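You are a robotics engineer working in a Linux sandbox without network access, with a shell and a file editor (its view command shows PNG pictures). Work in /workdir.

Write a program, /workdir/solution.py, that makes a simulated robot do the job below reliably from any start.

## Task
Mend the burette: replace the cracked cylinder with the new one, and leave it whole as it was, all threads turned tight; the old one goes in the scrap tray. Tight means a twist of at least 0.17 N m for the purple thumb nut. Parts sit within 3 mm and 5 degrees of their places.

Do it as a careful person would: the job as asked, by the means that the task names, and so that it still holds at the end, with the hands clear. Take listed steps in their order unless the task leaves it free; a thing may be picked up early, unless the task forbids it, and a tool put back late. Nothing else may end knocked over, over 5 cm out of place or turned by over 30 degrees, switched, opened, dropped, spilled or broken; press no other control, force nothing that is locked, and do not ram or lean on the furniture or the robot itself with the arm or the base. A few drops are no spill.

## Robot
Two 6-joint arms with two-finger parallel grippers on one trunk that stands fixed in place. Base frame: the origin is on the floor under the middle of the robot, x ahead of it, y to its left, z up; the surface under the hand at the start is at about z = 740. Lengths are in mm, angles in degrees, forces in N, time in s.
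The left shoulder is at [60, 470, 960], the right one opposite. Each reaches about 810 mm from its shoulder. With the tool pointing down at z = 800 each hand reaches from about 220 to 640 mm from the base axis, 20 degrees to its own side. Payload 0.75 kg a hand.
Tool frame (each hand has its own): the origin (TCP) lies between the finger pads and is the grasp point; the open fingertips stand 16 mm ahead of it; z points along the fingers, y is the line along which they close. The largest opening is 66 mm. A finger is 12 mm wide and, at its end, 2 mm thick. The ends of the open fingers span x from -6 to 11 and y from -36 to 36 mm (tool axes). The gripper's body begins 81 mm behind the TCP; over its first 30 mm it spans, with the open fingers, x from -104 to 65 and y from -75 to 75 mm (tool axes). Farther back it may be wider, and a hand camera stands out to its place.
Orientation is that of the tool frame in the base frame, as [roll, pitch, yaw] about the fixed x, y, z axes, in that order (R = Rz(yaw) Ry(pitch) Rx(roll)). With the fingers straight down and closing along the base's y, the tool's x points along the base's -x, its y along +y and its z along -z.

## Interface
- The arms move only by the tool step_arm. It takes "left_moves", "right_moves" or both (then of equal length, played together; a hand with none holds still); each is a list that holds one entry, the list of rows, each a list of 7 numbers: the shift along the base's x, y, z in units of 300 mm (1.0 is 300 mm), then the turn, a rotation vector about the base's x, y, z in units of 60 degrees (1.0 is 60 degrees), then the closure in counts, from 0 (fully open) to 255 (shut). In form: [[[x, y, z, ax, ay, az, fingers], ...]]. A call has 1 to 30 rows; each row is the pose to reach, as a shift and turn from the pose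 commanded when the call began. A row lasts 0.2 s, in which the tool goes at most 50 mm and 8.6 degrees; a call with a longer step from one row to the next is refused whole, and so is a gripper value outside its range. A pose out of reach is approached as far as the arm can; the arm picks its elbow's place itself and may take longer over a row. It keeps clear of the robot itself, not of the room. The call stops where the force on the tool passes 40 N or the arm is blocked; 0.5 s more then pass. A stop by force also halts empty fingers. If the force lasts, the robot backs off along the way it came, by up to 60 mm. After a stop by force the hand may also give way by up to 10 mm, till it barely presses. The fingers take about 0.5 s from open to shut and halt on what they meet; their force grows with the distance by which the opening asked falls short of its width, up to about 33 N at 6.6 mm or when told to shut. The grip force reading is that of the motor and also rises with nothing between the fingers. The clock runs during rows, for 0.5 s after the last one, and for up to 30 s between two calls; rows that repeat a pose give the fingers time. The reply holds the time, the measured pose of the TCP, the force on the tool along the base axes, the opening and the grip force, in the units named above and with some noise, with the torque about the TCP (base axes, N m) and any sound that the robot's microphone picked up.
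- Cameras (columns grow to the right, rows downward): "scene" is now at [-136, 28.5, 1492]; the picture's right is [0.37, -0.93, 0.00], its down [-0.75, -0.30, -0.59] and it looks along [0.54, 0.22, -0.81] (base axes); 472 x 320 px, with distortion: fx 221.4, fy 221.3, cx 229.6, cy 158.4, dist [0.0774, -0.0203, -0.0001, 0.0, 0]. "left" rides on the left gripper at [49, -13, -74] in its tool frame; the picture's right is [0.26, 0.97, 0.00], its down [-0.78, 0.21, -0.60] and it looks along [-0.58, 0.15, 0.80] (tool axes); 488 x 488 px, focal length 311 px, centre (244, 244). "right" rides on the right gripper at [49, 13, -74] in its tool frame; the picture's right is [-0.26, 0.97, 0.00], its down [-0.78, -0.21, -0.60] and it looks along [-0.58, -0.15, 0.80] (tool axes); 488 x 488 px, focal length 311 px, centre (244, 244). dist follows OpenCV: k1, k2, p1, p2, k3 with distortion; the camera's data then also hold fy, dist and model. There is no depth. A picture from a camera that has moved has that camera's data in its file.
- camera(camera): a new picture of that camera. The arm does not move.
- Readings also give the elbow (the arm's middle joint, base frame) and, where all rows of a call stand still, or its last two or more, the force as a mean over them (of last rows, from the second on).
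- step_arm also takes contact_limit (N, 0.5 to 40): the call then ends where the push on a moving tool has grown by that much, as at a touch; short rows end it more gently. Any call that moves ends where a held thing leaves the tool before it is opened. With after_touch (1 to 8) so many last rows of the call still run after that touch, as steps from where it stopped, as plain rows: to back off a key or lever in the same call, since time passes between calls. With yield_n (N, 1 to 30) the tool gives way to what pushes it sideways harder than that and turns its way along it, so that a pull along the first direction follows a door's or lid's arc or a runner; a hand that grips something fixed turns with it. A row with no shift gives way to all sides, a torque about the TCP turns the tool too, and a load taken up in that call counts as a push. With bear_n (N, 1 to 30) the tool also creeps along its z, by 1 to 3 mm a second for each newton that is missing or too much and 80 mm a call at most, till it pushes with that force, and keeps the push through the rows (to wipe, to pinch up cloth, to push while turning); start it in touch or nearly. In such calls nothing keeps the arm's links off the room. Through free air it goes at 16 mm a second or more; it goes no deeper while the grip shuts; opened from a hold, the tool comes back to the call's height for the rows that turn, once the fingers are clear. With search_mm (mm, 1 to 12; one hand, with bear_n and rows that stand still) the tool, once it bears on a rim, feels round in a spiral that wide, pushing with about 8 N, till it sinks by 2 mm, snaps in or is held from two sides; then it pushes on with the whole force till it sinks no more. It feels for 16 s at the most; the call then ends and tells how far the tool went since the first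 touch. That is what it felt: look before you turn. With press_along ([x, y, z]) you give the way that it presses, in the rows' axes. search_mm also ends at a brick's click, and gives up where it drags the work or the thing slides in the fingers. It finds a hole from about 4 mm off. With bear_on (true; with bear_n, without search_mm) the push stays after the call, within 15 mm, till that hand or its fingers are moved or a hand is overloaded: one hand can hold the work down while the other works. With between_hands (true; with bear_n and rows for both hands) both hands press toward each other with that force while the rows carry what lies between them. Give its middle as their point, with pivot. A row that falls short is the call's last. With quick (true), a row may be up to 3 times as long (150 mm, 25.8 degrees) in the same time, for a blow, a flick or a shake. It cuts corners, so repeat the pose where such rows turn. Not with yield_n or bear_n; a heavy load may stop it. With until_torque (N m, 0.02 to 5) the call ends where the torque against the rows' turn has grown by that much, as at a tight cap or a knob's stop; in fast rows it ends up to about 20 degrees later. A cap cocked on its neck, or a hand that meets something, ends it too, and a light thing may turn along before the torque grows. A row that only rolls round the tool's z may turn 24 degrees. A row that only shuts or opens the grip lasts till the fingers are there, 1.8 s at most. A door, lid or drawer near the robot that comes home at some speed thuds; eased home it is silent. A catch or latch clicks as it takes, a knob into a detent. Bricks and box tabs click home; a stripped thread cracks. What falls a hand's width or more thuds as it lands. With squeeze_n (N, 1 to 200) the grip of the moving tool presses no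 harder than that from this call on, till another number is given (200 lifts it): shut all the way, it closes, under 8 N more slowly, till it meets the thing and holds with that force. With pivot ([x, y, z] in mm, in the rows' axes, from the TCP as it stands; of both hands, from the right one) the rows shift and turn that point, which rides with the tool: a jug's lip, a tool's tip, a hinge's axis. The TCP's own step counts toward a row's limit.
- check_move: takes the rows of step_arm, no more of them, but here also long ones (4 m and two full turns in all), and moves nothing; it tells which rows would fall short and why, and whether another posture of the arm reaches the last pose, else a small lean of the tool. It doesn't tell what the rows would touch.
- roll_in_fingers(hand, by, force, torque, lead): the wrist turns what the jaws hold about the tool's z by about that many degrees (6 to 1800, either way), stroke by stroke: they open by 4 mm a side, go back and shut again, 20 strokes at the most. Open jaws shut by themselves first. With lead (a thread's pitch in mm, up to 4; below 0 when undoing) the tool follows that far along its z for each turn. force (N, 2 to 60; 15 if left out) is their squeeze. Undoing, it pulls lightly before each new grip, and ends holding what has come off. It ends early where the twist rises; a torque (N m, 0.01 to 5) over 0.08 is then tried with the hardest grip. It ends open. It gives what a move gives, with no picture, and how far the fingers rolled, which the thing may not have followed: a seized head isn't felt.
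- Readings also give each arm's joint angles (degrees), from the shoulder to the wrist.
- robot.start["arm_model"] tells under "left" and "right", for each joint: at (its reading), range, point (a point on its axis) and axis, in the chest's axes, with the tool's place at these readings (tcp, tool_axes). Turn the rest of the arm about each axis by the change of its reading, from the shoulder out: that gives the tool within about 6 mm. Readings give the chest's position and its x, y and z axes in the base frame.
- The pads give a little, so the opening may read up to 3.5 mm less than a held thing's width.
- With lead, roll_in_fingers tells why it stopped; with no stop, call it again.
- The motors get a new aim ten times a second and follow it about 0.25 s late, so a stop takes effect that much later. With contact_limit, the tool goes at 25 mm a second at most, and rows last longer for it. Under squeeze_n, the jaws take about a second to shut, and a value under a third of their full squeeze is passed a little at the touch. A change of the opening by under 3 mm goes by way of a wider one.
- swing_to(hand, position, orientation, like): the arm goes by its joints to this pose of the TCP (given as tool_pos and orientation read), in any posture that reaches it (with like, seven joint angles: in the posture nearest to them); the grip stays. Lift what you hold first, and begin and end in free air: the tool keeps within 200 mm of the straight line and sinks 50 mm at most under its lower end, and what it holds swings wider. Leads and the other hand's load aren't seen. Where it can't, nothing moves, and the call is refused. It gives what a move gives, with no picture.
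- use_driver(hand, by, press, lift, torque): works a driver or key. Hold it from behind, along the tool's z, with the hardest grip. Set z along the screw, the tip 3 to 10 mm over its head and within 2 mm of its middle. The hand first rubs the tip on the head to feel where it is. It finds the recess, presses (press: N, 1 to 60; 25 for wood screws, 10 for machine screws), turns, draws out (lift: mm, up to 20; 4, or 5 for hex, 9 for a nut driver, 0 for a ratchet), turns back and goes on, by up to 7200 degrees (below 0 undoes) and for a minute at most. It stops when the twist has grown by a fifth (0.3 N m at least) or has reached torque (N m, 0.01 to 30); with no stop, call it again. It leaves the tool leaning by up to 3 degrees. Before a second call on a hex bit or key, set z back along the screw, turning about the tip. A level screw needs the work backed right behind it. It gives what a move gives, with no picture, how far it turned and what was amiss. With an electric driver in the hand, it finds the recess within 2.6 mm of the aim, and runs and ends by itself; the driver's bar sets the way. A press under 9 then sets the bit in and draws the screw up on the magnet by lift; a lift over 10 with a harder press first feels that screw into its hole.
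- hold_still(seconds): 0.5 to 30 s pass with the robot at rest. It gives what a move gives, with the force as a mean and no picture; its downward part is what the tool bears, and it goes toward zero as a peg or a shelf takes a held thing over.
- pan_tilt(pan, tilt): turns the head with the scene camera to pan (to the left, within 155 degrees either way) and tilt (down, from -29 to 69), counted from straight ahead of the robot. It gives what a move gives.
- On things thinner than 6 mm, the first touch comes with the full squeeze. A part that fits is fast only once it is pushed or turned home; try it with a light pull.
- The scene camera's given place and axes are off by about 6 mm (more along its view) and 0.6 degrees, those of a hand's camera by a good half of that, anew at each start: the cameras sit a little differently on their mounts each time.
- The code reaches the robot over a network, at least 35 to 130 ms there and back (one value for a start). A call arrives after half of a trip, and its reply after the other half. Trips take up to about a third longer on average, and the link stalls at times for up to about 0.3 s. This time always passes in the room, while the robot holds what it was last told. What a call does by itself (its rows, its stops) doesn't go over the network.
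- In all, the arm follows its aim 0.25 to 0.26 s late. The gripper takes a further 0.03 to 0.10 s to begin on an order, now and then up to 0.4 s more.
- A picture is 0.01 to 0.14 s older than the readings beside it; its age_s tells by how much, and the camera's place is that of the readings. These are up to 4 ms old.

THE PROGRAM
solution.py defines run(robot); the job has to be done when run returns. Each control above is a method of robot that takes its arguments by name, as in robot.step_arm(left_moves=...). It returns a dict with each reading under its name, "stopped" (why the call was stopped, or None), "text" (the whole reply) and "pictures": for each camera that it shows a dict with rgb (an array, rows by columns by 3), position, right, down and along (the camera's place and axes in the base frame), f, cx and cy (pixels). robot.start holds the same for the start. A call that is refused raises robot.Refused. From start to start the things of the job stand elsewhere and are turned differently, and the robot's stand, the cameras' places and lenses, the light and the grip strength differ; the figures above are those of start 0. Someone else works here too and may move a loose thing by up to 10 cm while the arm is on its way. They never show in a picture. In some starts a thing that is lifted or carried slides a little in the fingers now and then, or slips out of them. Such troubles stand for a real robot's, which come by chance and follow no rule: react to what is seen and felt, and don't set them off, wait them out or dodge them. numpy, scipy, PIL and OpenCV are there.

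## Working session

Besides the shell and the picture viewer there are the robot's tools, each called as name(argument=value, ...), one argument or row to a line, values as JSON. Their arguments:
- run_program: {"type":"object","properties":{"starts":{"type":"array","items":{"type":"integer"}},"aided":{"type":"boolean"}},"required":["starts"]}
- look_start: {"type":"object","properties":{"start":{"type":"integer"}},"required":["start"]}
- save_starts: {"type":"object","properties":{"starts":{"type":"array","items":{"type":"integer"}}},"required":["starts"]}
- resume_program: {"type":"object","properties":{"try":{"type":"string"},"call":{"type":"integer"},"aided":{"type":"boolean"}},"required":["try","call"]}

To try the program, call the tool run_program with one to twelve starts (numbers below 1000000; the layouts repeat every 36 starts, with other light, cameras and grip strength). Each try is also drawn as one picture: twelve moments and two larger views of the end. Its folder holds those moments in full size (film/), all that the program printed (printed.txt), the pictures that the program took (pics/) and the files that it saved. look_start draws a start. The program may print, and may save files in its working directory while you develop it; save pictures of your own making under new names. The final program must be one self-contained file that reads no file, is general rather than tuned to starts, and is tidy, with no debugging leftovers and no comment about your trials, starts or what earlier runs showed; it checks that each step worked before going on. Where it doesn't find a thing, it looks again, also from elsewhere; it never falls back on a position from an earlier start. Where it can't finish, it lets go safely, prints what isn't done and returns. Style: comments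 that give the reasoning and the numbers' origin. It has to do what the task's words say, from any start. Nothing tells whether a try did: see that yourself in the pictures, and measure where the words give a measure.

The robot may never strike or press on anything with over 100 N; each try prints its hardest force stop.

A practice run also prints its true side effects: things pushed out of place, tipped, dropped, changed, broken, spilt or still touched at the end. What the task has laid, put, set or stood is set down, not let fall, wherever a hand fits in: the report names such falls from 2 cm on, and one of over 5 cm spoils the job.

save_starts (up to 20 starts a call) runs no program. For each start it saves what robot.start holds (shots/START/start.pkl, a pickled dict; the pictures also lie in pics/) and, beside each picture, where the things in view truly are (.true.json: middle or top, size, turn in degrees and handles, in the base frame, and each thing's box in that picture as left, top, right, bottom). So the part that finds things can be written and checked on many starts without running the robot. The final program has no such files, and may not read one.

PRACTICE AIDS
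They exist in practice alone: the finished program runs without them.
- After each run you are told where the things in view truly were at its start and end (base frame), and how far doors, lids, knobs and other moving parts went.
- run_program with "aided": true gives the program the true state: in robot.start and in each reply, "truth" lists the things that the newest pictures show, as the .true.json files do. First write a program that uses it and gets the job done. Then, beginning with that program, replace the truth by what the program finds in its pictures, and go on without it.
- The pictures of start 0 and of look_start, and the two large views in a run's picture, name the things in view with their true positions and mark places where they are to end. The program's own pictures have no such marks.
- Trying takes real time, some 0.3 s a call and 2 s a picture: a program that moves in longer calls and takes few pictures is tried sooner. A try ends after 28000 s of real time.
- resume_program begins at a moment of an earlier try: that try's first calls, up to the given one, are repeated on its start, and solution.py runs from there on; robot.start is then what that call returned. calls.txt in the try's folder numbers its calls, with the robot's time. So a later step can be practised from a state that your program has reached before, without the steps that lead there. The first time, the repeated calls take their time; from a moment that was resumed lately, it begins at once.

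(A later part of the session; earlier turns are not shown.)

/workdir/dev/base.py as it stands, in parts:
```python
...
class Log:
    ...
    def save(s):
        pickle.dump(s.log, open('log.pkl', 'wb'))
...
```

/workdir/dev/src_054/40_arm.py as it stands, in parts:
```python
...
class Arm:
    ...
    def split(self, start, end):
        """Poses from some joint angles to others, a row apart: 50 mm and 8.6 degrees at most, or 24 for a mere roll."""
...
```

run_program(
  starts=[6024,6025,6026,6027,6028,6029,6030,6031,6032,6033,6034,6035],
)

```text
start 6024: the program ran to its end; ended at 666 s after 415 calls; force stops 0; side effects: none; picture: runs/054_start6024/film.png
truly, at the start (base frame, mm): new cylinder middle [558.0, 14.0, 770.0], turned 91.0 degrees; valve head middle [500.0, 170.0, 841.0], turned -90.0 degrees; purple thumb nut middle [500.0, 214.0, 850.0], turned -90.0 degrees; purple thumb nut middle [500.0, 126.0, 850.0], turned -90.0 degrees; cracked cylinder middle [500.0, 170.0, 798.0], turned -90.0 degrees; scrap top [400.0, -10.0, 744.0], turned -90.0 degrees; scrap tray middle [400.0, -10.0, 754.0], turned -90.0 degrees
truly, at the end (base frame, mm): new cylinder middle [500.0, 170.0, 798.0], turned -91.0 degrees; valve head middle [500.0, 170.0, 841.0], turned -90.0 degrees; purple thumb nut middle [500.0, 214.0, 850.0], turned 106.0 degrees; purple thumb nut middle [500.0, 126.0, 850.0], turned 69.0 degrees; cracked cylinder middle [400.0, -12.0, 774.0], turned -75.0 degrees; scrap top [400.0, -10.0, 744.0], turned -90.0 degrees; folded purple works t-shirt middle [507.0, 655.0, 769.0], turned -89.0 degrees; folded purple works t-shirt middle [502.0, 657.0, 749.0], turned -91.0 degrees
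The burette is mended.

start 6025: the program ran to its end; ended at 688 s after 402 calls; force stops 0; side effects: none; picture: runs/054_start6025/film.png
truly, at the start (base frame, mm): new cylinder middle [435.0, 292.0, 770.0], turned 89.0 degrees; valve head middle [450.0, 170.0, 841.0], turned -90.0 degrees; purple thumb nut middle [450.0, 214.0, 850.0], turned -90.0 degrees; purple thumb nut middle [450.0, 126.0, 850.0], turned -90.0 degrees; cracked cylinder middle [450.0, 170.0, 798.0], turned -90.0 degrees; scrap top [350.0, -10.0, 744.0], turned -90.0 degrees; scrap tray middle [350.0, -10.0, 754.0], turned -90.0 degrees
truly, at the end (base frame, mm): new cylinder middle [450.0, 170.0, 798.0], turned -89.0 degrees; valve head middle [450.0, 169.0, 841.0], turned -91.0 degrees; purple thumb nut middle [450.0, 214.0, 850.0], turned 89.0 degrees; purple thumb nut middle [450.0, 126.0, 850.0], turned 87.0 degrees; cracked cylinder middle [350.0, -12.0, 774.0], turned -60.0 degrees; scrap top [350.0, -10.0, 744.0], turned -90.0 degrees; folded purple works t-shirt middle [457.0, 655.0, 769.0], turned -89.0 degrees; folded purple works t-shirt middle [452.0, 657.0, 749.0], turned -91.0 degrees
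The burette is mended.

start 6026: the program ran to its end; ended at 711 s after 424 calls; force stops 0; side effects: none; picture: runs/054_start6026/film.png
truly, at the start (base frame, mm): valve head middle [450.0, 170.0, 841.0], turned -90.0 degrees; purple thumb nut middle [450.0, 214.0, 850.0], turned -90.0 degrees; purple thumb nut middle [450.0, 126.0, 850.0], turned -90.0 degrees; cracked cylinder middle [450.0, 170.0, 798.0], turned -90.0 degrees; scrap top [350.0, -10.0, 744.0], turned -90.0 degrees; scrap tray middle [350.0, -10.0, 754.0], turned -90.0 degrees
truly, at the end (base frame, mm): new cylinder middle [450.0, 170.0, 798.0], turned -90.0 degrees; valve head middle [450.0, 170.0, 841.0], turned -91.0 degrees; purple thumb nut middle [450.0, 214.0, 850.0], turned 81.0 degrees; purple thumb nut middle [450.0, 126.0, 850.0], turned 15.0 degrees; cracked cylinder middle [351.0, -12.0, 774.0], turned -75.0 degrees; scrap top [350.0, -11.0, 744.0], turned -90.0 degrees; folded purple works t-shirt middle [457.0, 655.0, 769.0], turned -89.0 degrees; folded purple works t-shirt middle [452.0, 657.0, 749.0], turned -91.0 degrees
The burette is mended.

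start 6027: the program ran to its end; ended at 647 s after 387 calls; force stops 0; side effects: none; picture: runs/054_start6027/film.png
truly, at the start (base frame, mm): new cylinder middle [536.0, -98.0, 770.0], turned -139.0 degrees; valve head middle [450.0, 70.0, 841.0], turned -90.0 degrees; purple thumb nut middle [450.0, 114.0, 850.0], turned -90.0 degrees; purple thumb nut middle [450.0, 26.0, 850.0], turned -90.0 degrees; cracked cylinder middle [450.0, 70.0, 798.0], turned -90.0 degrees; scrap top [377.0, -55.0, 744.0], turned -43.0 degrees; scrap tray middle [377.0, -55.0, 754.0], turned -43.0 degrees; folded purple works t-shirt middle [457.0, 555.0, 769.0], turned -89.0 degrees; folded purple works t-shirt middle [452.0, 557.0, 749.0], turned -91.0 degrees
truly, at the end (base frame, mm): new cylinder middle [449.0, 70.0, 798.0], turned -91.0 degrees; valve head middle [450.0, 70.0, 841.0], turned -90.0 degrees; purple thumb nut middle [450.0, 114.0, 850.0], turned 94.0 degrees; purple thumb nut middle [450.0, 26.0, 850.0], turned 98.0 degrees; cracked cylinder middle [378.0, -56.0, 774.0], turned -57.0 degrees; scrap top [377.0, -55.0, 744.0], turned -43.0 degrees; folded purple works t-shirt middle [457.0, 555.0, 769.0], turned -89.0 degrees; folded purple works t-shirt middle [452.0, 557.0, 749.0], turned -91.0 degrees; scrap tray middle [377.0, -55.0, 754.0], turned -43.0 degrees
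The burette is mended.

start 6028: the program ran to its end; ended at 746 s after 446 calls; force stops 0; side effects: none; picture: runs/054_start6028/film.png
truly, at the start (base frame, mm): new cylinder middle [431.0, -48.0, 770.0], turned 137.0 degrees; valve head middle [450.0, 70.0, 841.0], turned -90.0 degrees; purple thumb nut middle [450.0, 114.0, 850.0], turned -90.0 degrees; purple thumb nut middle [450.0, 26.0, 850.0], turned -90.0 degrees; cracked cylinder middle [450.0, 70.0, 798.0], turned -90.0 degrees; scrap top [529.0, -112.0, 744.0], turned -97.0 degrees; scrap tray middle [529.0, -112.0, 754.0], turned -97.0 degrees
truly, at the end (base frame, mm): valve head middle [450.0, 69.0, 841.0], turned -91.0 degrees; purple thumb nut middle [450.0, 114.0, 850.0], turned 75.0 degrees; purple thumb nut middle [450.0, 26.0, 850.0], turned 15.0 degrees; cracked cylinder middle [528.0, -113.0, 774.0], turned -121.0 degrees; scrap top [529.0, -112.0, 744.0], turned -97.0 degrees; folded purple works t-shirt middle [457.0, 555.0, 769.0], turned -89.0 degrees; folded purple works t-shirt middle [452.0, 557.0, 749.0], turned -91.0 degrees
Trying again: the right thumb nut is not where it was.
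The burette is mended.

start 6029: the program ran to its end; ended at 637 s after 383 calls; force stops 0; side effects: none; picture: runs/054_start6029/film.png
truly, at the start (base frame, mm): new cylinder middle [376.0, -116.0, 770.0], turned 159.0 degrees; valve head middle [450.0, 120.0, 841.0], turned -90.0 degrees; purple thumb nut middle [450.0, 164.0, 850.0], turned -90.0 degrees; purple thumb nut middle [450.0, 76.0, 850.0], turned -90.0 degrees; cracked cylinder middle [450.0, 120.0, 798.0], turned -90.0 degrees; scrap top [367.0, 7.0, 744.0], turned 65.0 degrees; scrap tray middle [367.0, 7.0, 754.0], turned 65.0 degrees; burette leaflet middle [764.0, 136.0, 873.0], turned -86.0 degrees; folded purple works t-shirt middle [457.0, 605.0, 769.0], turned -89.0 degrees; folded purple works t-shirt middle [452.0, 607.0, 749.0], turned -91.0 degrees
truly, at the end (base frame, mm): new cylinder middle [450.0, 119.0, 798.0], turned -89.0 degrees; valve head middle [450.0, 120.0, 841.0], turned -91.0 degrees; purple thumb nut middle [450.0, 164.0, 850.0], turned 49.0 degrees; purple thumb nut middle [450.0, 76.0, 850.0], turned 80.0 degrees; cracked cylinder middle [367.0, 5.0, 774.0], turned -70.0 degrees; scrap top [369.0, 5.0, 744.0], turned 65.0 degrees; folded purple works t-shirt middle [457.0, 605.0, 769.0], turned -89.0 degrees; folded purple works t-shirt middle [452.0, 607.0, 749.0], turned -91.0 degrees
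The burette is mended.

start 6030: the program ran to its end; ended at 669 s after 412 calls; force stops 0; side effects: none; picture: runs/054_start6030/film.png
truly, at the start (base frame, mm): new cylinder middle [325.0, 230.0, 770.0], turned 43.0 degrees; valve head middle [500.0, 170.0, 841.0], turned -90.0 degrees; purple thumb nut middle [500.0, 214.0, 850.0], turned -90.0 degrees; purple thumb nut middle [500.0, 126.0, 850.0], turned -90.0 degrees; cracked cylinder middle [500.0, 170.0, 798.0], turned -90.0 degrees; scrap top [447.0, 35.0, 744.0], turned 143.0 degrees; scrap tray middle [447.0, 35.0, 754.0], turned 143.0 degrees; burette leaflet middle [714.0, 116.0, 873.0], turned -80.0 degrees
truly, at the end (base frame, mm): new cylinder middle [500.0, 170.0, 798.0], turned -91.0 degrees; valve head middle [500.0, 170.0, 841.0], turned -90.0 degrees; purple thumb nut middle [500.0, 214.0, 850.0], turned 107.0 degrees; purple thumb nut middle [500.0, 126.0, 850.0], turned 176.0 degrees; cracked cylinder middle [448.0, 33.0, 774.0], turned -52.0 degrees; scrap top [448.0, 34.0, 744.0], turned 143.0 degrees; folded purple works t-shirt middle [507.0, 655.0, 769.0], turned -89.0 degrees; folded purple works t-shirt middle [502.0, 657.0, 749.0], turned -91.0 degrees
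The burette is mended.

start 6031: the program ran to its end; ended at 862 s after 538 calls; force stops 0; side effects: none; picture: runs/054_start6031/film.png
truly, at the start (base frame, mm): new cylinder middle [478.0, -234.0, 770.0], turned 153.0 degrees; valve head middle [450.0, 20.0, 841.0], turned -90.0 degrees; purple thumb nut middle [450.0, 64.0, 850.0], turned -90.0 degrees; purple thumb nut middle [450.0, -24.0, 850.0], turned -90.0 degrees; cracked cylinder middle [450.0, 20.0, 798.0], turned -90.0 degrees; scrap top [480.0, -134.0, 744.0], turned 71.0 degrees; scrap tray middle [480.0, -134.0, 754.0], turned 71.0 degrees
truly, at the end (base frame, mm): new cylinder middle [450.0, 20.0, 798.0], turned -93.0 degrees; valve head middle [450.0, 19.0, 841.0], turned -90.0 degrees; purple thumb nut middle [450.0, 64.0, 850.0], turned 91.0 degrees; purple thumb nut middle [450.0, -24.0, 850.0], turned 107.0 degrees; cracked cylinder middle [482.0, -132.0, 774.0], turned -135.0 degrees; scrap top [480.0, -134.0, 744.0], turned 71.0 degrees; folded purple works t-shirt middle [457.0, 505.0, 769.0], turned -89.0 degrees; folded purple works t-shirt middle [452.0, 507.0, 749.0], turned -91.0 degrees; scrap tray middle [480.0, -134.0, 754.0], turned 71.0 degrees
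The burette is mended.

start 6032: the program ran to its end; ended at 631 s after 380 calls; force stops 0; side effects: none; picture: runs/054_start6032/film.png
truly, at the start (base frame, mm): new cylinder middle [443.0, -89.0, 770.0], turned -92.0 degrees; valve head middle [450.0, 120.0, 841.0], turned -90.0 degrees; purple thumb nut middle [450.0, 164.0, 850.0], turned -90.0 degrees; purple thumb nut middle [450.0, 76.0, 850.0], turned -90.0 degrees; cracked cylinder middle [450.0, 120.0, 798.0], turned -90.0 degrees; scrap top [350.0, -60.0, 744.0], turned -90.0 degrees; scrap tray middle [350.0, -60.0, 754.0], turned -90.0 degrees; burette leaflet middle [621.0, 206.0, 873.0], turned -91.0 degrees
truly, at the end (base frame, mm): new cylinder middle [449.0, 120.0, 798.0], turned -89.0 degrees; valve head middle [450.0, 119.0, 841.0], turned -91.0 degrees; purple thumb nut middle [450.0, 164.0, 850.0], turned 75.0 degrees; purple thumb nut middle [450.0, 76.0, 850.0], turned 87.0 degrees; cracked cylinder middle [350.0, -61.0, 774.0], turned -61.0 degrees; scrap top [350.0, -60.0, 744.0], turned -90.0 degrees; folded purple works t-shirt middle [457.0, 605.0, 769.0], turned -89.0 degrees; folded purple works t-shirt middle [452.0, 607.0, 749.0], turned -91.0 degrees; burette leaflet middle [621.0, 206.0, 873.0], turned -91.0 degrees
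The burette is mended.

start 6033: the program ran to its end; ended at 700 s after 421 calls; force stops 0; side effects: none; picture: runs/054_start6033/film.png
truly, at the start (base frame, mm): new cylinder middle [543.0, 304.0, 770.0], turned 32.0 degrees; valve head middle [450.0, 170.0, 841.0], turned -90.0 degrees; purple thumb nut middle [450.0, 214.0, 850.0], turned -90.0 degrees; purple thumb nut middle [450.0, 126.0, 850.0], turned -90.0 degrees; cracked cylinder middle [450.0, 170.0, 798.0], turned -90.0 degrees; scrap top [528.0, -53.0, 744.0], turned -109.0 degrees; scrap tray middle [528.0, -53.0, 754.0], turned -109.0 degrees; folded purple works t-shirt middle [457.0, 655.0, 769.0], turned -89.0 degrees; folded purple works t-shirt middle [452.0, 657.0, 749.0], turned -91.0 degrees; burette leaflet middle [781.0, 194.0, 873.0], turned -87.0 degrees
truly, at the end (base frame, mm): new cylinder middle [450.0, 170.0, 798.0], turned -90.0 degrees; valve head middle [450.0, 170.0, 841.0], turned -91.0 degrees; purple thumb nut middle [450.0, 214.0, 850.0], turned 103.0 degrees; purple thumb nut middle [450.0, 126.0, 850.0], turned 74.0 degrees; cracked cylinder middle [529.0, -51.0, 774.0], turned -79.0 degrees; scrap top [528.0, -53.0, 744.0], turned -109.0 degrees; folded purple works t-shirt middle [457.0, 655.0, 769.0], turned -89.0 degrees; folded purple works t-shirt middle [452.0, 657.0, 749.0], turned -91.0 degrees
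The burette is mended.

start 6034: the program ran to its end; ended at 695 s after 403 calls; force stops 0; side effects: none; picture: runs/054_start6034/film.png
truly, at the start (base frame, mm): new cylinder middle [557.0, 16.0, 770.0], turned 44.0 degrees; valve head middle [450.0, 120.0, 841.0], turned -90.0 degrees; purple thumb nut middle [450.0, 164.0, 850.0], turned -90.0 degrees; purple thumb nut middle [450.0, 76.0, 850.0], turned -90.0 degrees; cracked cylinder middle [450.0, 120.0, 798.0], turned -90.0 degrees; scrap top [350.0, -60.0, 744.0], turned -90.0 degrees; scrap tray middle [350.0, -60.0, 754.0], turned -90.0 degrees
truly, at the end (base frame, mm): new cylinder middle [450.0, 119.0, 798.0], turned -92.0 degrees; valve head middle [450.0, 120.0, 841.0], turned -91.0 degrees; purple thumb nut middle [450.0, 164.0, 850.0], turned 91.0 degrees; purple thumb nut middle [450.0, 76.0, 850.0], turned 76.0 degrees; cracked cylinder middle [350.0, -62.0, 774.0], turned -54.0 degrees; scrap top [350.0, -60.0, 744.0], turned -90.0 degrees; folded purple works t-shirt middle [457.0, 605.0, 769.0], turned -89.0 degrees; folded purple works t-shirt middle [452.0, 607.0, 749.0], turned -91.0 degrees
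Trying again: the left arm was stopped: stopped in row 10 (left hand): the held thing left the tool; the commanded pose is now the measured one.
The burette is mended.

start 6035: the program ran to its end; ended at 705 s after 429 calls; force stops 0; side effects: none; picture: runs/054_start6035/film.png
truly, at the start (base frame, mm): new cylinder middle [571.0, -27.0, 770.0], turned 114.0 degrees; valve head middle [450.0, 170.0, 841.0], turned -90.0 degrees; purple thumb nut middle [450.0, 214.0, 850.0], turned -90.0 degrees; purple thumb nut middle [450.0, 126.0, 850.0], turned -90.0 degrees; cracked cylinder middle [450.0, 170.0, 798.0], turned -90.0 degrees; scrap top [461.0, -20.0, 744.0], turned -116.0 degrees; scrap tray middle [461.0, -20.0, 754.0], turned -116.0 degrees; burette leaflet middle [769.0, 133.0, 873.0], turned -101.0 degrees
truly, at the end (base frame, mm): new cylinder middle [450.0, 170.0, 798.0], turned -88.0 degrees; valve head middle [450.0, 169.0, 841.0], turned -90.0 degrees; purple thumb nut middle [450.0, 214.0, 850.0], turned 103.0 degrees; purple thumb nut middle [450.0, 126.0, 850.0], turned 88.0 degrees; cracked cylinder middle [464.0, -24.0, 774.0], turned -60.0 degrees; scrap top [461.0, -20.0, 744.0], turned -116.0 degrees; folded purple works t-shirt middle [457.0, 655.0, 769.0], turned -89.0 degrees; folded purple works t-shirt middle [452.0, 657.0, 749.0], turned -91.0 degrees
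The burette is mended.
```

```bash
cd /workdir; python3 - <<'E'
from PIL import Image, ImageDraw
import glob
a=sorted(glob.glob('runs/054_start6028/pics/*.png')); b=sorted(glob.glob('runs/054_start6034/pics/*.png'))
print(len(a),len(b))
W=Image.new('RGB',(1560,260+3*130))
for k,f in enumerate([a[i] for i in (78,80,82,84,-3,-1)]):
    im=Image.open(f).resize((260,260)); ImageDraw.Draw(im).text((2,2),'6028 '+f.split('/')[-1][:-4],fill=(255,255,0)); W.paste(im,(k*260,0))
for k,f in enumerate(b[30:102:2]):
    im=Image.open(f).resize((130,130)); ImageDraw.Draw(im).text((2,2),f.split('/')[-1][:3],fill=(255,255,0)); W.paste(im,(k%12*130,260+k//12*130))
W.save('/tmp/m.png')
E
```

```text
133 119
```

View /tmp/m.png

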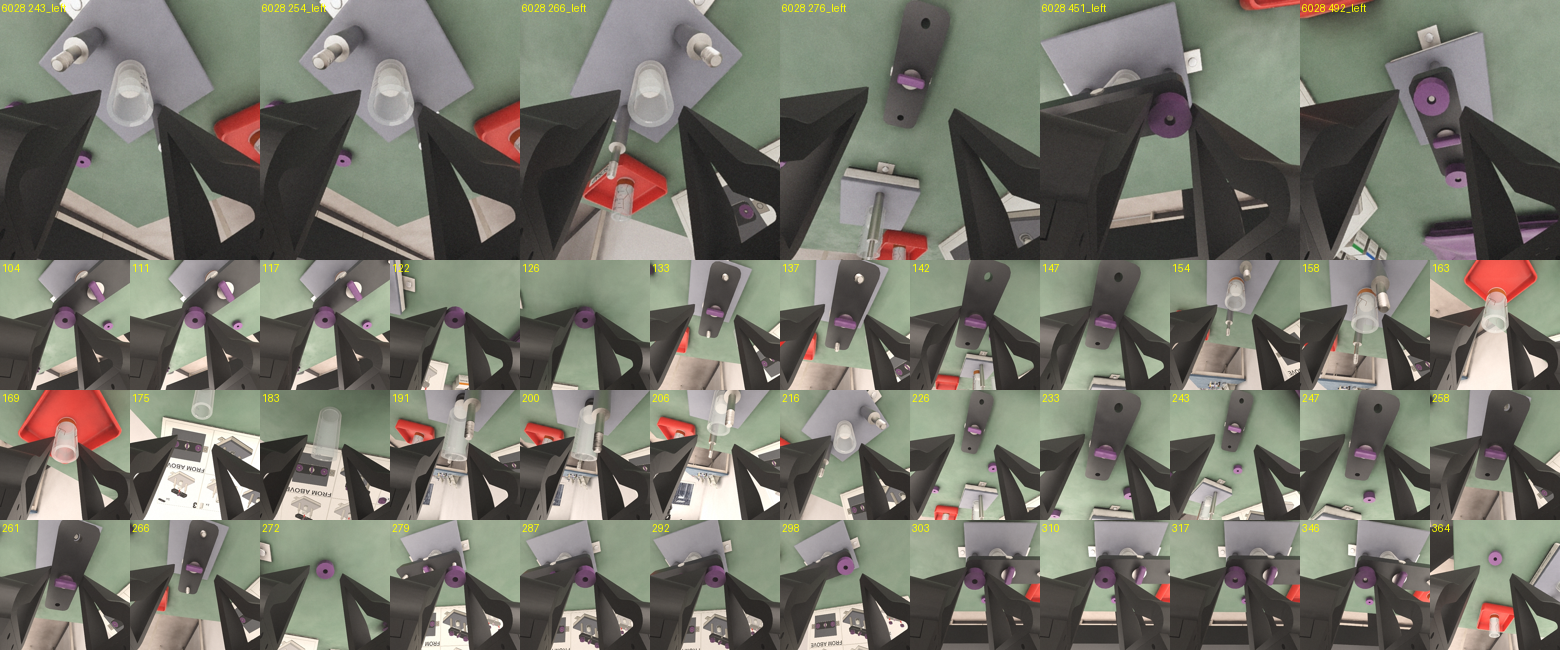

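run_program(
  starts=[7010,7011,7013,7015,7017,7019,7020,7021,7022,7024,7029,7031],
)

```text
start 7010: the program ran to its end; ended at 762 s after 453 calls; force stops 0; side effects: none; picture: runs/055_start7010/film.png
truly, at the start (base frame, mm): new cylinder middle [400.0, 142.0, 770.0], turned 99.0 degrees; valve head middle [450.0, 20.0, 841.0], turned -90.0 degrees; purple thumb nut middle [450.0, 64.0, 850.0], turned -90.0 degrees; purple thumb nut middle [450.0, -24.0, 850.0], turned -90.0 degrees; cracked cylinder middle [450.0, 20.0, 798.0], turned -90.0 degrees; scrap top [392.0, -113.0, 744.0], turned 160.0 degrees; scrap tray middle [392.0, -113.0, 754.0], turned 160.0 degrees
truly, at the end (base frame, mm): new cylinder middle [450.0, 20.0, 798.0], turned -89.0 degrees; valve head middle [450.0, 20.0, 841.0], turned -91.0 degrees; purple thumb nut middle [450.0, 64.0, 850.0], turned 99.0 degrees; purple thumb nut middle [450.0, -24.0, 850.0], turned -99.0 degrees; cracked cylinder middle [394.0, -111.0, 774.0], turned -125.0 degrees; scrap top [392.0, -113.0, 744.0], turned 160.0 degrees; folded purple works t-shirt middle [457.0, 505.0, 769.0], turned -89.0 degrees; folded purple works t-shirt middle [452.0, 507.0, 749.0], turned -91.0 degrees; scrap tray middle [392.0, -113.0, 754.0], turned 160.0 degrees
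The burette is mended.

start 7011: the program ran to its end; ended at 765 s after 469 calls; force stops 0; side effects: none; picture: runs/055_start7011/film.png
truly, at the start (base frame, mm): new cylinder middle [446.0, 13.0, 770.0], turned 139.0 degrees; valve head middle [500.0, 170.0, 841.0], turned -90.0 degrees; purple thumb nut middle [500.0, 214.0, 850.0], turned -90.0 degrees; purple thumb nut middle [500.0, 126.0, 850.0], turned -90.0 degrees; cracked cylinder middle [500.0, 170.0, 798.0], turned -90.0 degrees; scrap top [581.0, -65.0, 744.0], turned 176.0 degrees; scrap tray middle [581.0, -65.0, 754.0], turned 176.0 degrees
truly, at the end (base frame, mm): new cylinder middle [500.0, 170.0, 798.0], turned -91.0 degrees; valve head middle [500.0, 170.0, 841.0], turned -91.0 degrees; purple thumb nut middle [500.0, 214.0, 850.0], turned 78.0 degrees; purple thumb nut middle [500.0, 126.0, 850.0], turned 101.0 degrees; cracked cylinder middle [583.0, -64.0, 774.0], turned -90.0 degrees; scrap top [581.0, -65.0, 744.0], turned 176.0 degrees; folded purple works t-shirt middle [507.0, 655.0, 769.0], turned -89.0 degrees; folded purple works t-shirt middle [502.0, 657.0, 749.0], turned -91.0 degrees
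The burette is mended.

start 7013: the program ran to its end; ended at 609 s after 376 calls; force stops 0; side effects: none; picture: runs/055_start7013/film.png
truly, at the start (base frame, mm): new cylinder middle [515.0, 98.0, 770.0], turned -30.0 degrees; valve head middle [450.0, 220.0, 841.0], turned -90.0 degrees; purple thumb nut middle [450.0, 264.0, 850.0], turned -90.0 degrees; purple thumb nut middle [450.0, 176.0, 850.0], turned -90.0 degrees; cracked cylinder middle [450.0, 220.0, 798.0], turned -90.0 degrees; scrap top [417.0, 34.0, 744.0], turned -2.0 degrees; scrap tray middle [417.0, 34.0, 754.0], turned -2.0 degrees
truly, at the end (base frame, mm): new cylinder middle [450.0, 220.0, 798.0], turned -90.0 degrees; valve head middle [449.0, 220.0, 841.0], turned -90.0 degrees; purple thumb nut middle [450.0, 264.0, 850.0], turned 109.0 degrees; purple thumb nut middle [450.0, 176.0, 850.0], turned 105.0 degrees; cracked cylinder middle [417.0, 33.0, 774.0], turned -60.0 degrees; scrap top [417.0, 34.0, 744.0], turned -2.0 degrees; folded purple works t-shirt middle [457.0, 705.0, 769.0], turned -89.0 degrees; folded purple works t-shirt middle [452.0, 707.0, 749.0], turned -91.0 degrees
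The burette is mended.

start 7015: the program ran to its end; ended at 731 s after 455 calls; force stops 0; side effects: none; picture: runs/055_start7015/film.png
truly, at the start (base frame, mm): new cylinder middle [489.0, -134.0, 770.0], turned 93.0 degrees; valve head middle [450.0, 120.0, 841.0], turned -90.0 degrees; purple thumb nut middle [450.0, 164.0, 850.0], turned -90.0 degrees; purple thumb nut middle [450.0, 76.0, 850.0], turned -90.0 degrees; cracked cylinder middle [450.0, 120.0, 798.0], turned -90.0 degrees; scrap top [415.0, -34.0, 744.0], turned 94.0 degrees; scrap tray middle [415.0, -34.0, 754.0], turned 94.0 degrees
truly, at the end (base frame, mm): new cylinder middle [450.0, 120.0, 798.0], turned -92.0 degrees; valve head middle [450.0, 119.0, 841.0], turned -90.0 degrees; purple thumb nut middle [450.0, 164.0, 850.0], turned 94.0 degrees; purple thumb nut middle [450.0, 76.0, 850.0], turned 80.0 degrees; cracked cylinder middle [416.0, -36.0, 774.0], turned -34.0 degrees; scrap top [415.0, -34.0, 744.0], turned 94.0 degrees; folded purple works t-shirt middle [457.0, 605.0, 769.0], turned -89.0 degrees; folded purple works t-shirt middle [452.0, 607.0, 749.0], turned -91.0 degrees
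The burette is mended.

start 7017: the program ran to its end; ended at 849 s after 513 calls; force stops 0; side effects: none; picture: runs/055_start7017/film.png
truly, at the start (base frame, mm): new cylinder middle [500.0, -185.0, 770.0], turned 85.0 degrees; valve head middle [450.0, 20.0, 841.0], turned -90.0 degrees; purple thumb nut middle [450.0, 64.0, 850.0], turned -90.0 degrees; purple thumb nut middle [450.0, -24.0, 850.0], turned -90.0 degrees; cracked cylinder middle [450.0, 20.0, 798.0], turned -90.0 degrees; scrap top [383.0, -129.0, 744.0], turned 76.0 degrees; scrap tray middle [383.0, -129.0, 754.0], turned 76.0 degrees
truly, at the end (base frame, mm): new cylinder middle [450.0, 19.0, 798.0], turned -89.0 degrees; valve head middle [450.0, 19.0, 841.0], turned -90.0 degrees; purple thumb nut middle [450.0, 64.0, 850.0], turned 90.0 degrees; purple thumb nut middle [450.0, -24.0, 850.0], turned -173.0 degrees; cracked cylinder middle [384.0, -128.0, 774.0], turned -120.0 degrees; scrap top [383.0, -129.0, 744.0], turned 76.0 degrees; folded purple works t-shirt middle [457.0, 505.0, 769.0], turned -89.0 degrees; folded purple works t-shirt middle [452.0, 507.0, 749.0], turned -91.0 degrees; scrap tray middle [383.0, -129.0, 754.0], turned 76.0 degrees
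The burette is mended.

start 7019: the program ran to its end; ended at 738 s after 443 calls; force stops 0; side effects: none; picture: runs/055_start7019/film.png
truly, at the start (base frame, mm): new cylinder middle [316.0, -55.0, 770.0], turned -67.0 degrees; valve head middle [450.0, 20.0, 841.0], turned -90.0 degrees; purple thumb nut middle [450.0, 64.0, 850.0], turned -90.0 degrees; purple thumb nut middle [450.0, -24.0, 850.0], turned -90.0 degrees; cracked cylinder middle [450.0, 20.0, 798.0], turned -90.0 degrees; scrap top [350.0, -160.0, 744.0], turned -90.0 degrees; scrap tray middle [350.0, -160.0, 754.0], turned -90.0 degrees; burette leaflet middle [675.0, 26.0, 873.0], turned -69.0 degrees
truly, at the end (base frame, mm): new cylinder middle [450.0, 20.0, 798.0], turned -92.0 degrees; valve head middle [450.0, 20.0, 841.0], turned -90.0 degrees; purple thumb nut middle [450.0, 64.0, 850.0], turned -100.0 degrees; purple thumb nut middle [450.0, -24.0, 850.0], turned -109.0 degrees; cracked cylinder middle [351.0, -160.0, 774.0], turned -120.0 degrees; scrap top [350.0, -160.0, 744.0], turned -90.0 degrees; folded purple works t-shirt middle [457.0, 505.0, 769.0], turned -89.0 degrees; folded purple works t-shirt middle [452.0, 507.0, 749.0], turned -91.0 degrees; scrap tray middle [350.0, -160.0, 754.0], turned -90.0 degrees
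The burette is mended.

start 7020: the program ran to its end; ended at 630 s after 379 calls; force stops 0; side effects: none; picture: runs/055_start7020/film.png
truly, at the start (base frame, mm): new cylinder middle [361.0, 49.0, 770.0], turned -40.0 degrees; valve head middle [450.0, 170.0, 841.0], turned -90.0 degrees; purple thumb nut middle [450.0, 214.0, 850.0], turned -90.0 degrees; purple thumb nut middle [450.0, 126.0, 850.0], turned -90.0 degrees; cracked cylinder middle [450.0, 170.0, 798.0], turned -90.0 degrees; scrap top [570.0, 68.0, 744.0], turned 89.0 degrees; scrap tray middle [570.0, 68.0, 754.0], turned 89.0 degrees
truly, at the end (base frame, mm): new cylinder middle [450.0, 169.0, 798.0], turned -90.0 degrees; valve head middle [450.0, 169.0, 841.0], turned -90.0 degrees; purple thumb nut middle [450.0, 214.0, 850.0], turned 98.0 degrees; purple thumb nut middle [450.0, 126.0, 850.0], turned 74.0 degrees; cracked cylinder middle [571.0, 67.0, 774.0], turned -46.0 degrees; scrap top [570.0, 68.0, 744.0], turned 89.0 degrees; folded purple works t-shirt middle [457.0, 655.0, 769.0], turned -89.0 degrees; folded purple works t-shirt middle [452.0, 657.0, 749.0], turned -91.0 degrees
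The burette is mended.

start 7021: the program ran to its end; ended at 596 s after 316 calls; force stops 0; side effects: none; picture: runs/055_start7021/film.png
truly, at the start (base frame, mm): new cylinder middle [362.0, -96.0, 770.0], turned -20.0 degrees; valve head middle [450.0, 20.0, 841.0], turned -90.0 degrees; purple thumb nut middle [450.0, 64.0, 850.0], turned -90.0 degrees; purple thumb nut middle [450.0, -24.0, 850.0], turned -90.0 degrees; cracked cylinder middle [450.0, 20.0, 798.0], turned -90.0 degrees; scrap top [530.0, -177.0, 744.0], turned 166.0 degrees; scrap tray middle [530.0, -177.0, 754.0], turned 166.0 degrees
truly, at the end (base frame, mm): new cylinder middle [450.0, 20.0, 798.0], turned -90.0 degrees; valve head middle [567.0, 98.0, 758.0], turned -32.0 degrees; purple thumb nut middle [328.0, 99.0, 747.0], turned 139.0 degrees; purple thumb nut middle [298.0, 9.0, 747.0], turned -109.0 degrees; cracked cylinder middle [532.0, -177.0, 774.0], turned -135.0 degrees; scrap top [530.0, -177.0, 744.0], turned 166.0 degrees; folded purple works t-shirt middle [457.0, 505.0, 769.0], turned -89.0 degrees; folded purple works t-shirt middle [452.0, 507.0, 749.0], turned -91.0 degrees; scrap tray middle [530.0, -177.0, 754.0], turned 166.0 degrees
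Trying again: the left arm was stopped: stopped in row 11 (left hand): the held thing left the tool; the commanded pose is now the measured one.
Trying again: the valve head is not where it was.
Trying again: the valve head is not where it was.
Trying again: the valve head is not where it was.
Giving up: the valve head is not where it was.
Not done: put the valve head back; put the left thumb nut back and tighten it; put the right thumb nut back and tighten it.

start 7022: the program ran to its end; ended at 637 s after 396 calls; force stops 0; side effects: none; picture: runs/055_start7022/film.png
truly, at the start (base frame, mm): new cylinder middle [469.0, -82.0, 770.0], turned -156.0 degrees; valve head middle [500.0, 170.0, 841.0], turned -90.0 degrees; purple thumb nut middle [500.0, 214.0, 850.0], turned -90.0 degrees; purple thumb nut middle [500.0, 126.0, 850.0], turned -90.0 degrees; cracked cylinder middle [500.0, 170.0, 798.0], turned -90.0 degrees; scrap top [434.0, 20.0, 744.0], turned 158.0 degrees; scrap tray middle [434.0, 20.0, 754.0], turned 158.0 degrees
truly, at the end (base frame, mm): new cylinder middle [500.0, 170.0, 798.0], turned -88.0 degrees; valve head middle [500.0, 169.0, 841.0], turned -91.0 degrees; purple thumb nut middle [500.0, 214.0, 850.0], turned 100.0 degrees; purple thumb nut middle [500.0, 126.0, 850.0], turned 106.0 degrees; cracked cylinder middle [435.0, 19.0, 774.0], turned -60.0 degrees; scrap top [434.0, 20.0, 744.0], turned 158.0 degrees; folded purple works t-shirt middle [507.0, 655.0, 769.0], turned -89.0 degrees; folded purple works t-shirt middle [502.0, 657.0, 749.0], turned -91.0 degrees
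The burette is mended.

start 7024: the program ran to its end; ended at 871 s after 518 calls; force stops 0; side effects: none; picture: runs/055_start7024/film.png
truly, at the start (base frame, mm): new cylinder middle [345.0, 105.0, 770.0], turned -72.0 degrees; valve head middle [450.0, 20.0, 841.0], turned -90.0 degrees; purple thumb nut middle [450.0, 64.0, 850.0], turned -90.0 degrees; purple thumb nut middle [450.0, -24.0, 850.0], turned -90.0 degrees; cracked cylinder middle [450.0, 20.0, 798.0], turned -90.0 degrees; scrap top [391.0, -125.0, 744.0], turned 136.0 degrees; scrap tray middle [391.0, -125.0, 754.0], turned 136.0 degrees; burette leaflet middle [662.0, 5.0, 873.0], turned -96.0 degrees
truly, at the end (base frame, mm): new cylinder middle [450.0, 20.0, 798.0], turned -92.0 degrees; valve head middle [450.0, 20.0, 841.0], turned -91.0 degrees; purple thumb nut middle [450.0, 64.0, 850.0], turned 73.0 degrees; purple thumb nut middle [450.0, -24.0, 850.0], turned -133.0 degrees; cracked cylinder middle [392.0, -123.0, 774.0], turned -119.0 degrees; scrap top [391.0, -125.0, 744.0], turned 136.0 degrees; folded purple works t-shirt middle [457.0, 505.0, 769.0], turned -89.0 degrees; folded purple works t-shirt middle [452.0, 507.0, 749.0], turned -91.0 degrees; scrap tray middle [391.0, -125.0, 754.0], turned 136.0 degrees
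The burette is mended.

start 7029: the program ran to its end; ended at 716 s after 438 calls; force stops 0; side effects: none; picture: runs/055_start7029/film.png
truly, at the start (base frame, mm): new cylinder middle [557.0, -146.0, 770.0], turned 6.0 degrees; valve head middle [450.0, -80.0, 841.0], turned -90.0 degrees; purple thumb nut middle [450.0, -36.0, 850.0], turned -90.0 degrees; purple thumb nut middle [450.0, -124.0, 850.0], turned -90.0 degrees; cracked cylinder middle [450.0, -80.0, 798.0], turned -90.0 degrees; scrap top [350.0, -260.0, 744.0], turned -90.0 degrees; scrap tray middle [350.0, -260.0, 754.0], turned -90.0 degrees; folded purple works t-shirt middle [457.0, 405.0, 769.0], turned -89.0 degrees; folded purple works t-shirt middle [452.0, 407.0, 749.0], turned -91.0 degrees; burette leaflet middle [757.0, -145.0, 873.0], turned -96.0 degrees
truly, at the end (base frame, mm): new cylinder middle [450.0, -80.0, 798.0], turned -91.0 degrees; valve head middle [450.0, -80.0, 841.0], turned -91.0 degrees; purple thumb nut middle [450.0, -36.0, 850.0], turned 69.0 degrees; purple thumb nut middle [450.0, -124.0, 850.0], turned 87.0 degrees; cracked cylinder middle [349.0, -259.0, 774.0], turned -135.0 degrees; scrap top [350.0, -260.0, 744.0], turned -90.0 degrees; folded purple works t-shirt middle [457.0, 405.0, 769.0], turned -89.0 degrees; folded purple works t-shirt middle [452.0, 407.0, 749.0], turned -91.0 degrees; scrap tray middle [350.0, -260.0, 754.0], turned -90.0 degrees
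The burette is mended.

start 7031: the program ran to its end; ended at 1272 s after 365 calls; force stops 0; side effects: none; picture: runs/055_start7031/film.png
truly, at the start (base frame, mm): new cylinder middle [597.0, 154.0, 770.0], turned 170.0 degrees; valve head middle [500.0, 120.0, 841.0], turned -90.0 degrees; purple thumb nut middle [500.0, 164.0, 850.0], turned -90.0 degrees; purple thumb nut middle [500.0, 76.0, 850.0], turned -90.0 degrees; cracked cylinder middle [500.0, 120.0, 798.0], turned -90.0 degrees; scrap top [596.0, -113.0, 744.0], turned 84.0 degrees; scrap tray middle [596.0, -113.0, 754.0], turned 84.0 degrees
truly, at the end (base frame, mm): new cylinder middle [500.0, 120.0, 798.0], turned -90.0 degrees; valve head middle [670.0, 223.0, 753.0], turned -38.0 degrees; purple thumb nut middle [365.0, 63.0, 747.0], turned 148.0 degrees; purple thumb nut middle [366.0, 183.0, 747.0], turned 163.0 degrees; cracked cylinder middle [596.0, -113.0, 774.0], turned -121.0 degrees; scrap top [596.0, -113.0, 744.0], turned 84.0 degrees; folded purple works t-shirt middle [507.0, 605.0, 769.0], turned -89.0 degrees; folded purple works t-shirt middle [502.0, 607.0, 749.0], turned -91.0 degrees
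Trying again: the left arm was stopped: stopped in row 11 (left hand): the held thing left the tool; the commanded pose is now the measured one.
Trying again: the valve head is not where it was.
Trying again: the valve head is nowhere to be seen.
Trying again: the valve head is nowhere to be seen.
Trying again: the valve head is not where it was.
Trying again: the valve head is not where it was.
Giving up: the valve head is not where it was.
Not done: put the valve head back; put the left thumb nut back and tighten it; put the right thumb nut back and tighten it.
```

```bash
cd /workdir; ls; ls dev dev/src; ls runs | tail -30; wc -l dev/src/*; cat dev/side.py
```

```text
dev
pics
runs
shots
solution.py
start0
dev:
an1.py
an10.py
an11.py
an12.py
an13.py
an14.py
an15.py
an16.py
an17.py
an18.py
an19.py
an2.py
an20.py
an21.py
an22.py
an23.py
an24.py
an25.py
an26.py
an27.py
an3.py
an30.py
an31.py
an32.py
an33.py
an34.py
an35.py
an36.py
an37.py
an38.py
an4.py
an40.py
an5.py
an6.py
an7.py
an8.py
an9.py
ba0.py
base.py
crop.py
drop.py
drop_twist.py
drops.py
e1.py
e10.py
e11.py
e12.py
e2.py
e3.py
e4.py
e5.py
e6.py
e7.py
e8.py
e9.py
ed.py
est.py
ev.sh
final.sh
first.pkl
graft.py
head.pkl
hook.py
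ins.py
kin.py
lag.py
lg.sh
lib.py
lint.py
m.png
mk.sh
mkd.sh
mont.py
plan_test.py
plot.py
rec.py
rs.txt
scenes0.png
scenes1.png
scenes2.png
shirt.py
show.py
side.py
slides.py
solution_040.py
solution_041.py
solution_054.py
src
src_021
src_032
src_039
src_041
src_054
summ.py
t.py
tight.py
tight2.py
trk0.py
v1.pkl
v2.pkl
variants.py
zoom.py

dev/src:
10_geom.py
20_shapes.py
30_view.py
40_arm.py
50_bench.py
60_job.py
053_start26
053_start29
053_start32
053_start35
053_start5
053_start8
054_start6024
054_start6025
054_start6026
054_start6027
054_start6028
054_start6029
054_start6030
054_start6031
054_start6032
054_start6033
054_start6034
054_start6035
055_start7010
055_start7011
055_start7013
055_start7015
055_start7017
055_start7019
055_start7020
055_start7021
055_start7022
055_start7024
055_start7029
055_start7031
   96 dev/src/10_geom.py
  140 dev/src/20_shapes.py
  251 dev/src/30_view.py
  353 dev/src/40_arm.py
  335 dev/src/50_bench.py
  558 dev/src/60_job.py
 1733 total

# ---- harness: carry on from the end of 041_start6014
def _run(robot):
    pics = {}
    for side in ('left', 'right'):
        r = robot.camera(camera=side); pics.update(r['pictures'])
    robot.start = {**robot.start, **r, 'pictures': pics}
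    job = Job(robot)
    job.furnish(job.overview(5), shift(500, 170, TABLE))
    job.nuts[1].frame, job.nuts[0].frame = shift(650, 343, TABLE), shift(357, 207, TABLE)
    job.new.frame, job.new.lost = job.new.seat, False
    job.old.frame = shift(435, 17, 744)
    job.head.frame, job.head.lost, job.head.fell = shift(480, 300, 860), True, True
    job.steps = lambda: {"head": (job.bring, job.head, "seat")}
    job.mend()
```

```bash
cd /workdir; ls runs/055_start7021 runs/055_start7021/pics | tail -60; cat runs/055_start7021/printed.txt | tail -30; tail -40 runs/055_start7021/calls.txt | cut -c1-200
```

```text
215_right.json
215_right.png
219_right.json
219_right.png
225_right.json
225_right.png
226_right.json
226_right.png
228_right.json
228_right.png
230_right.json
230_right.png
233_right.json
233_right.png
237_left.json
237_left.png
242_left.json
242_left.png
253_left.json
253_left.png
260_left.json
260_left.png
269_left.json
269_left.png
279_left.json
279_left.png
289_left.json
289_left.png
299_left.json
299_left.png
311_left.json
311_left.png
314_left.json
314_left.png
316_left.json
316_left.png
320_left.json
320_left.png
324_left.json
324_left.png
327_left.json
327_left.png
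332_left.json
332_left.png
336_left.json
336_left.png
338_left.json
338_left.png
340_left.json
340_left.png
345_left.json
345_left.png
347_left.json
347_left.png
350_left.json
350_left.png
352_left.json
352_left.png
359_left.json
359_left.png
Trying again: the left arm was stopped: stopped in row 11 (left hand): the held thing left the tool; the commanded pose is now the measured one.
Trying again: the valve head is not where it was.
Trying again: the valve head is not where it was.
Trying again: the valve head is not where it was.
Giving up: the valve head is not where it was.
Not done: put the valve head back; put the left thumb nut back and tighten it; put the right thumb nut back and tighten it.
277 503.6 s step_arm
278 503.7 s camera
279 512.1 s step_arm
280 513.8 s step_arm
281 515.7 s step_arm
282 515.8 s camera
283 517.5 s step_arm
284 517.6 s camera
285 519.6 s step_arm
286 521.0 s step_arm
287 522.4 s step_arm
288 523.8 s step_arm
289 523.9 s camera
290 531.9 s step_arm
291 533.6 s step_arm
292 535.5 s step_arm
293 535.6 s camera
294 537.3 s step_arm
295 537.4 s camera
296 539.4 s step_arm
297 539.5 s camera
298 547.8 s step_arm
299 550.2 s step_arm
300 551.5 s step_arm
301 551.5 s camera
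302 563.1 s step_arm
303 563.2 s camera
304 571.0 s step_arm
305 574.1 s step_arm
306 574.2 s camera
307 576.1 s step_arm
308 576.2 s camera
309 578.2 s step_arm
310 579.6 s step_arm
311 581.0 s step_arm
312 582.5 s step_arm
313 583.9 s step_arm
314 584.0 s camera
315 592.0 s step_arm
316 596.1 s step_arm
```

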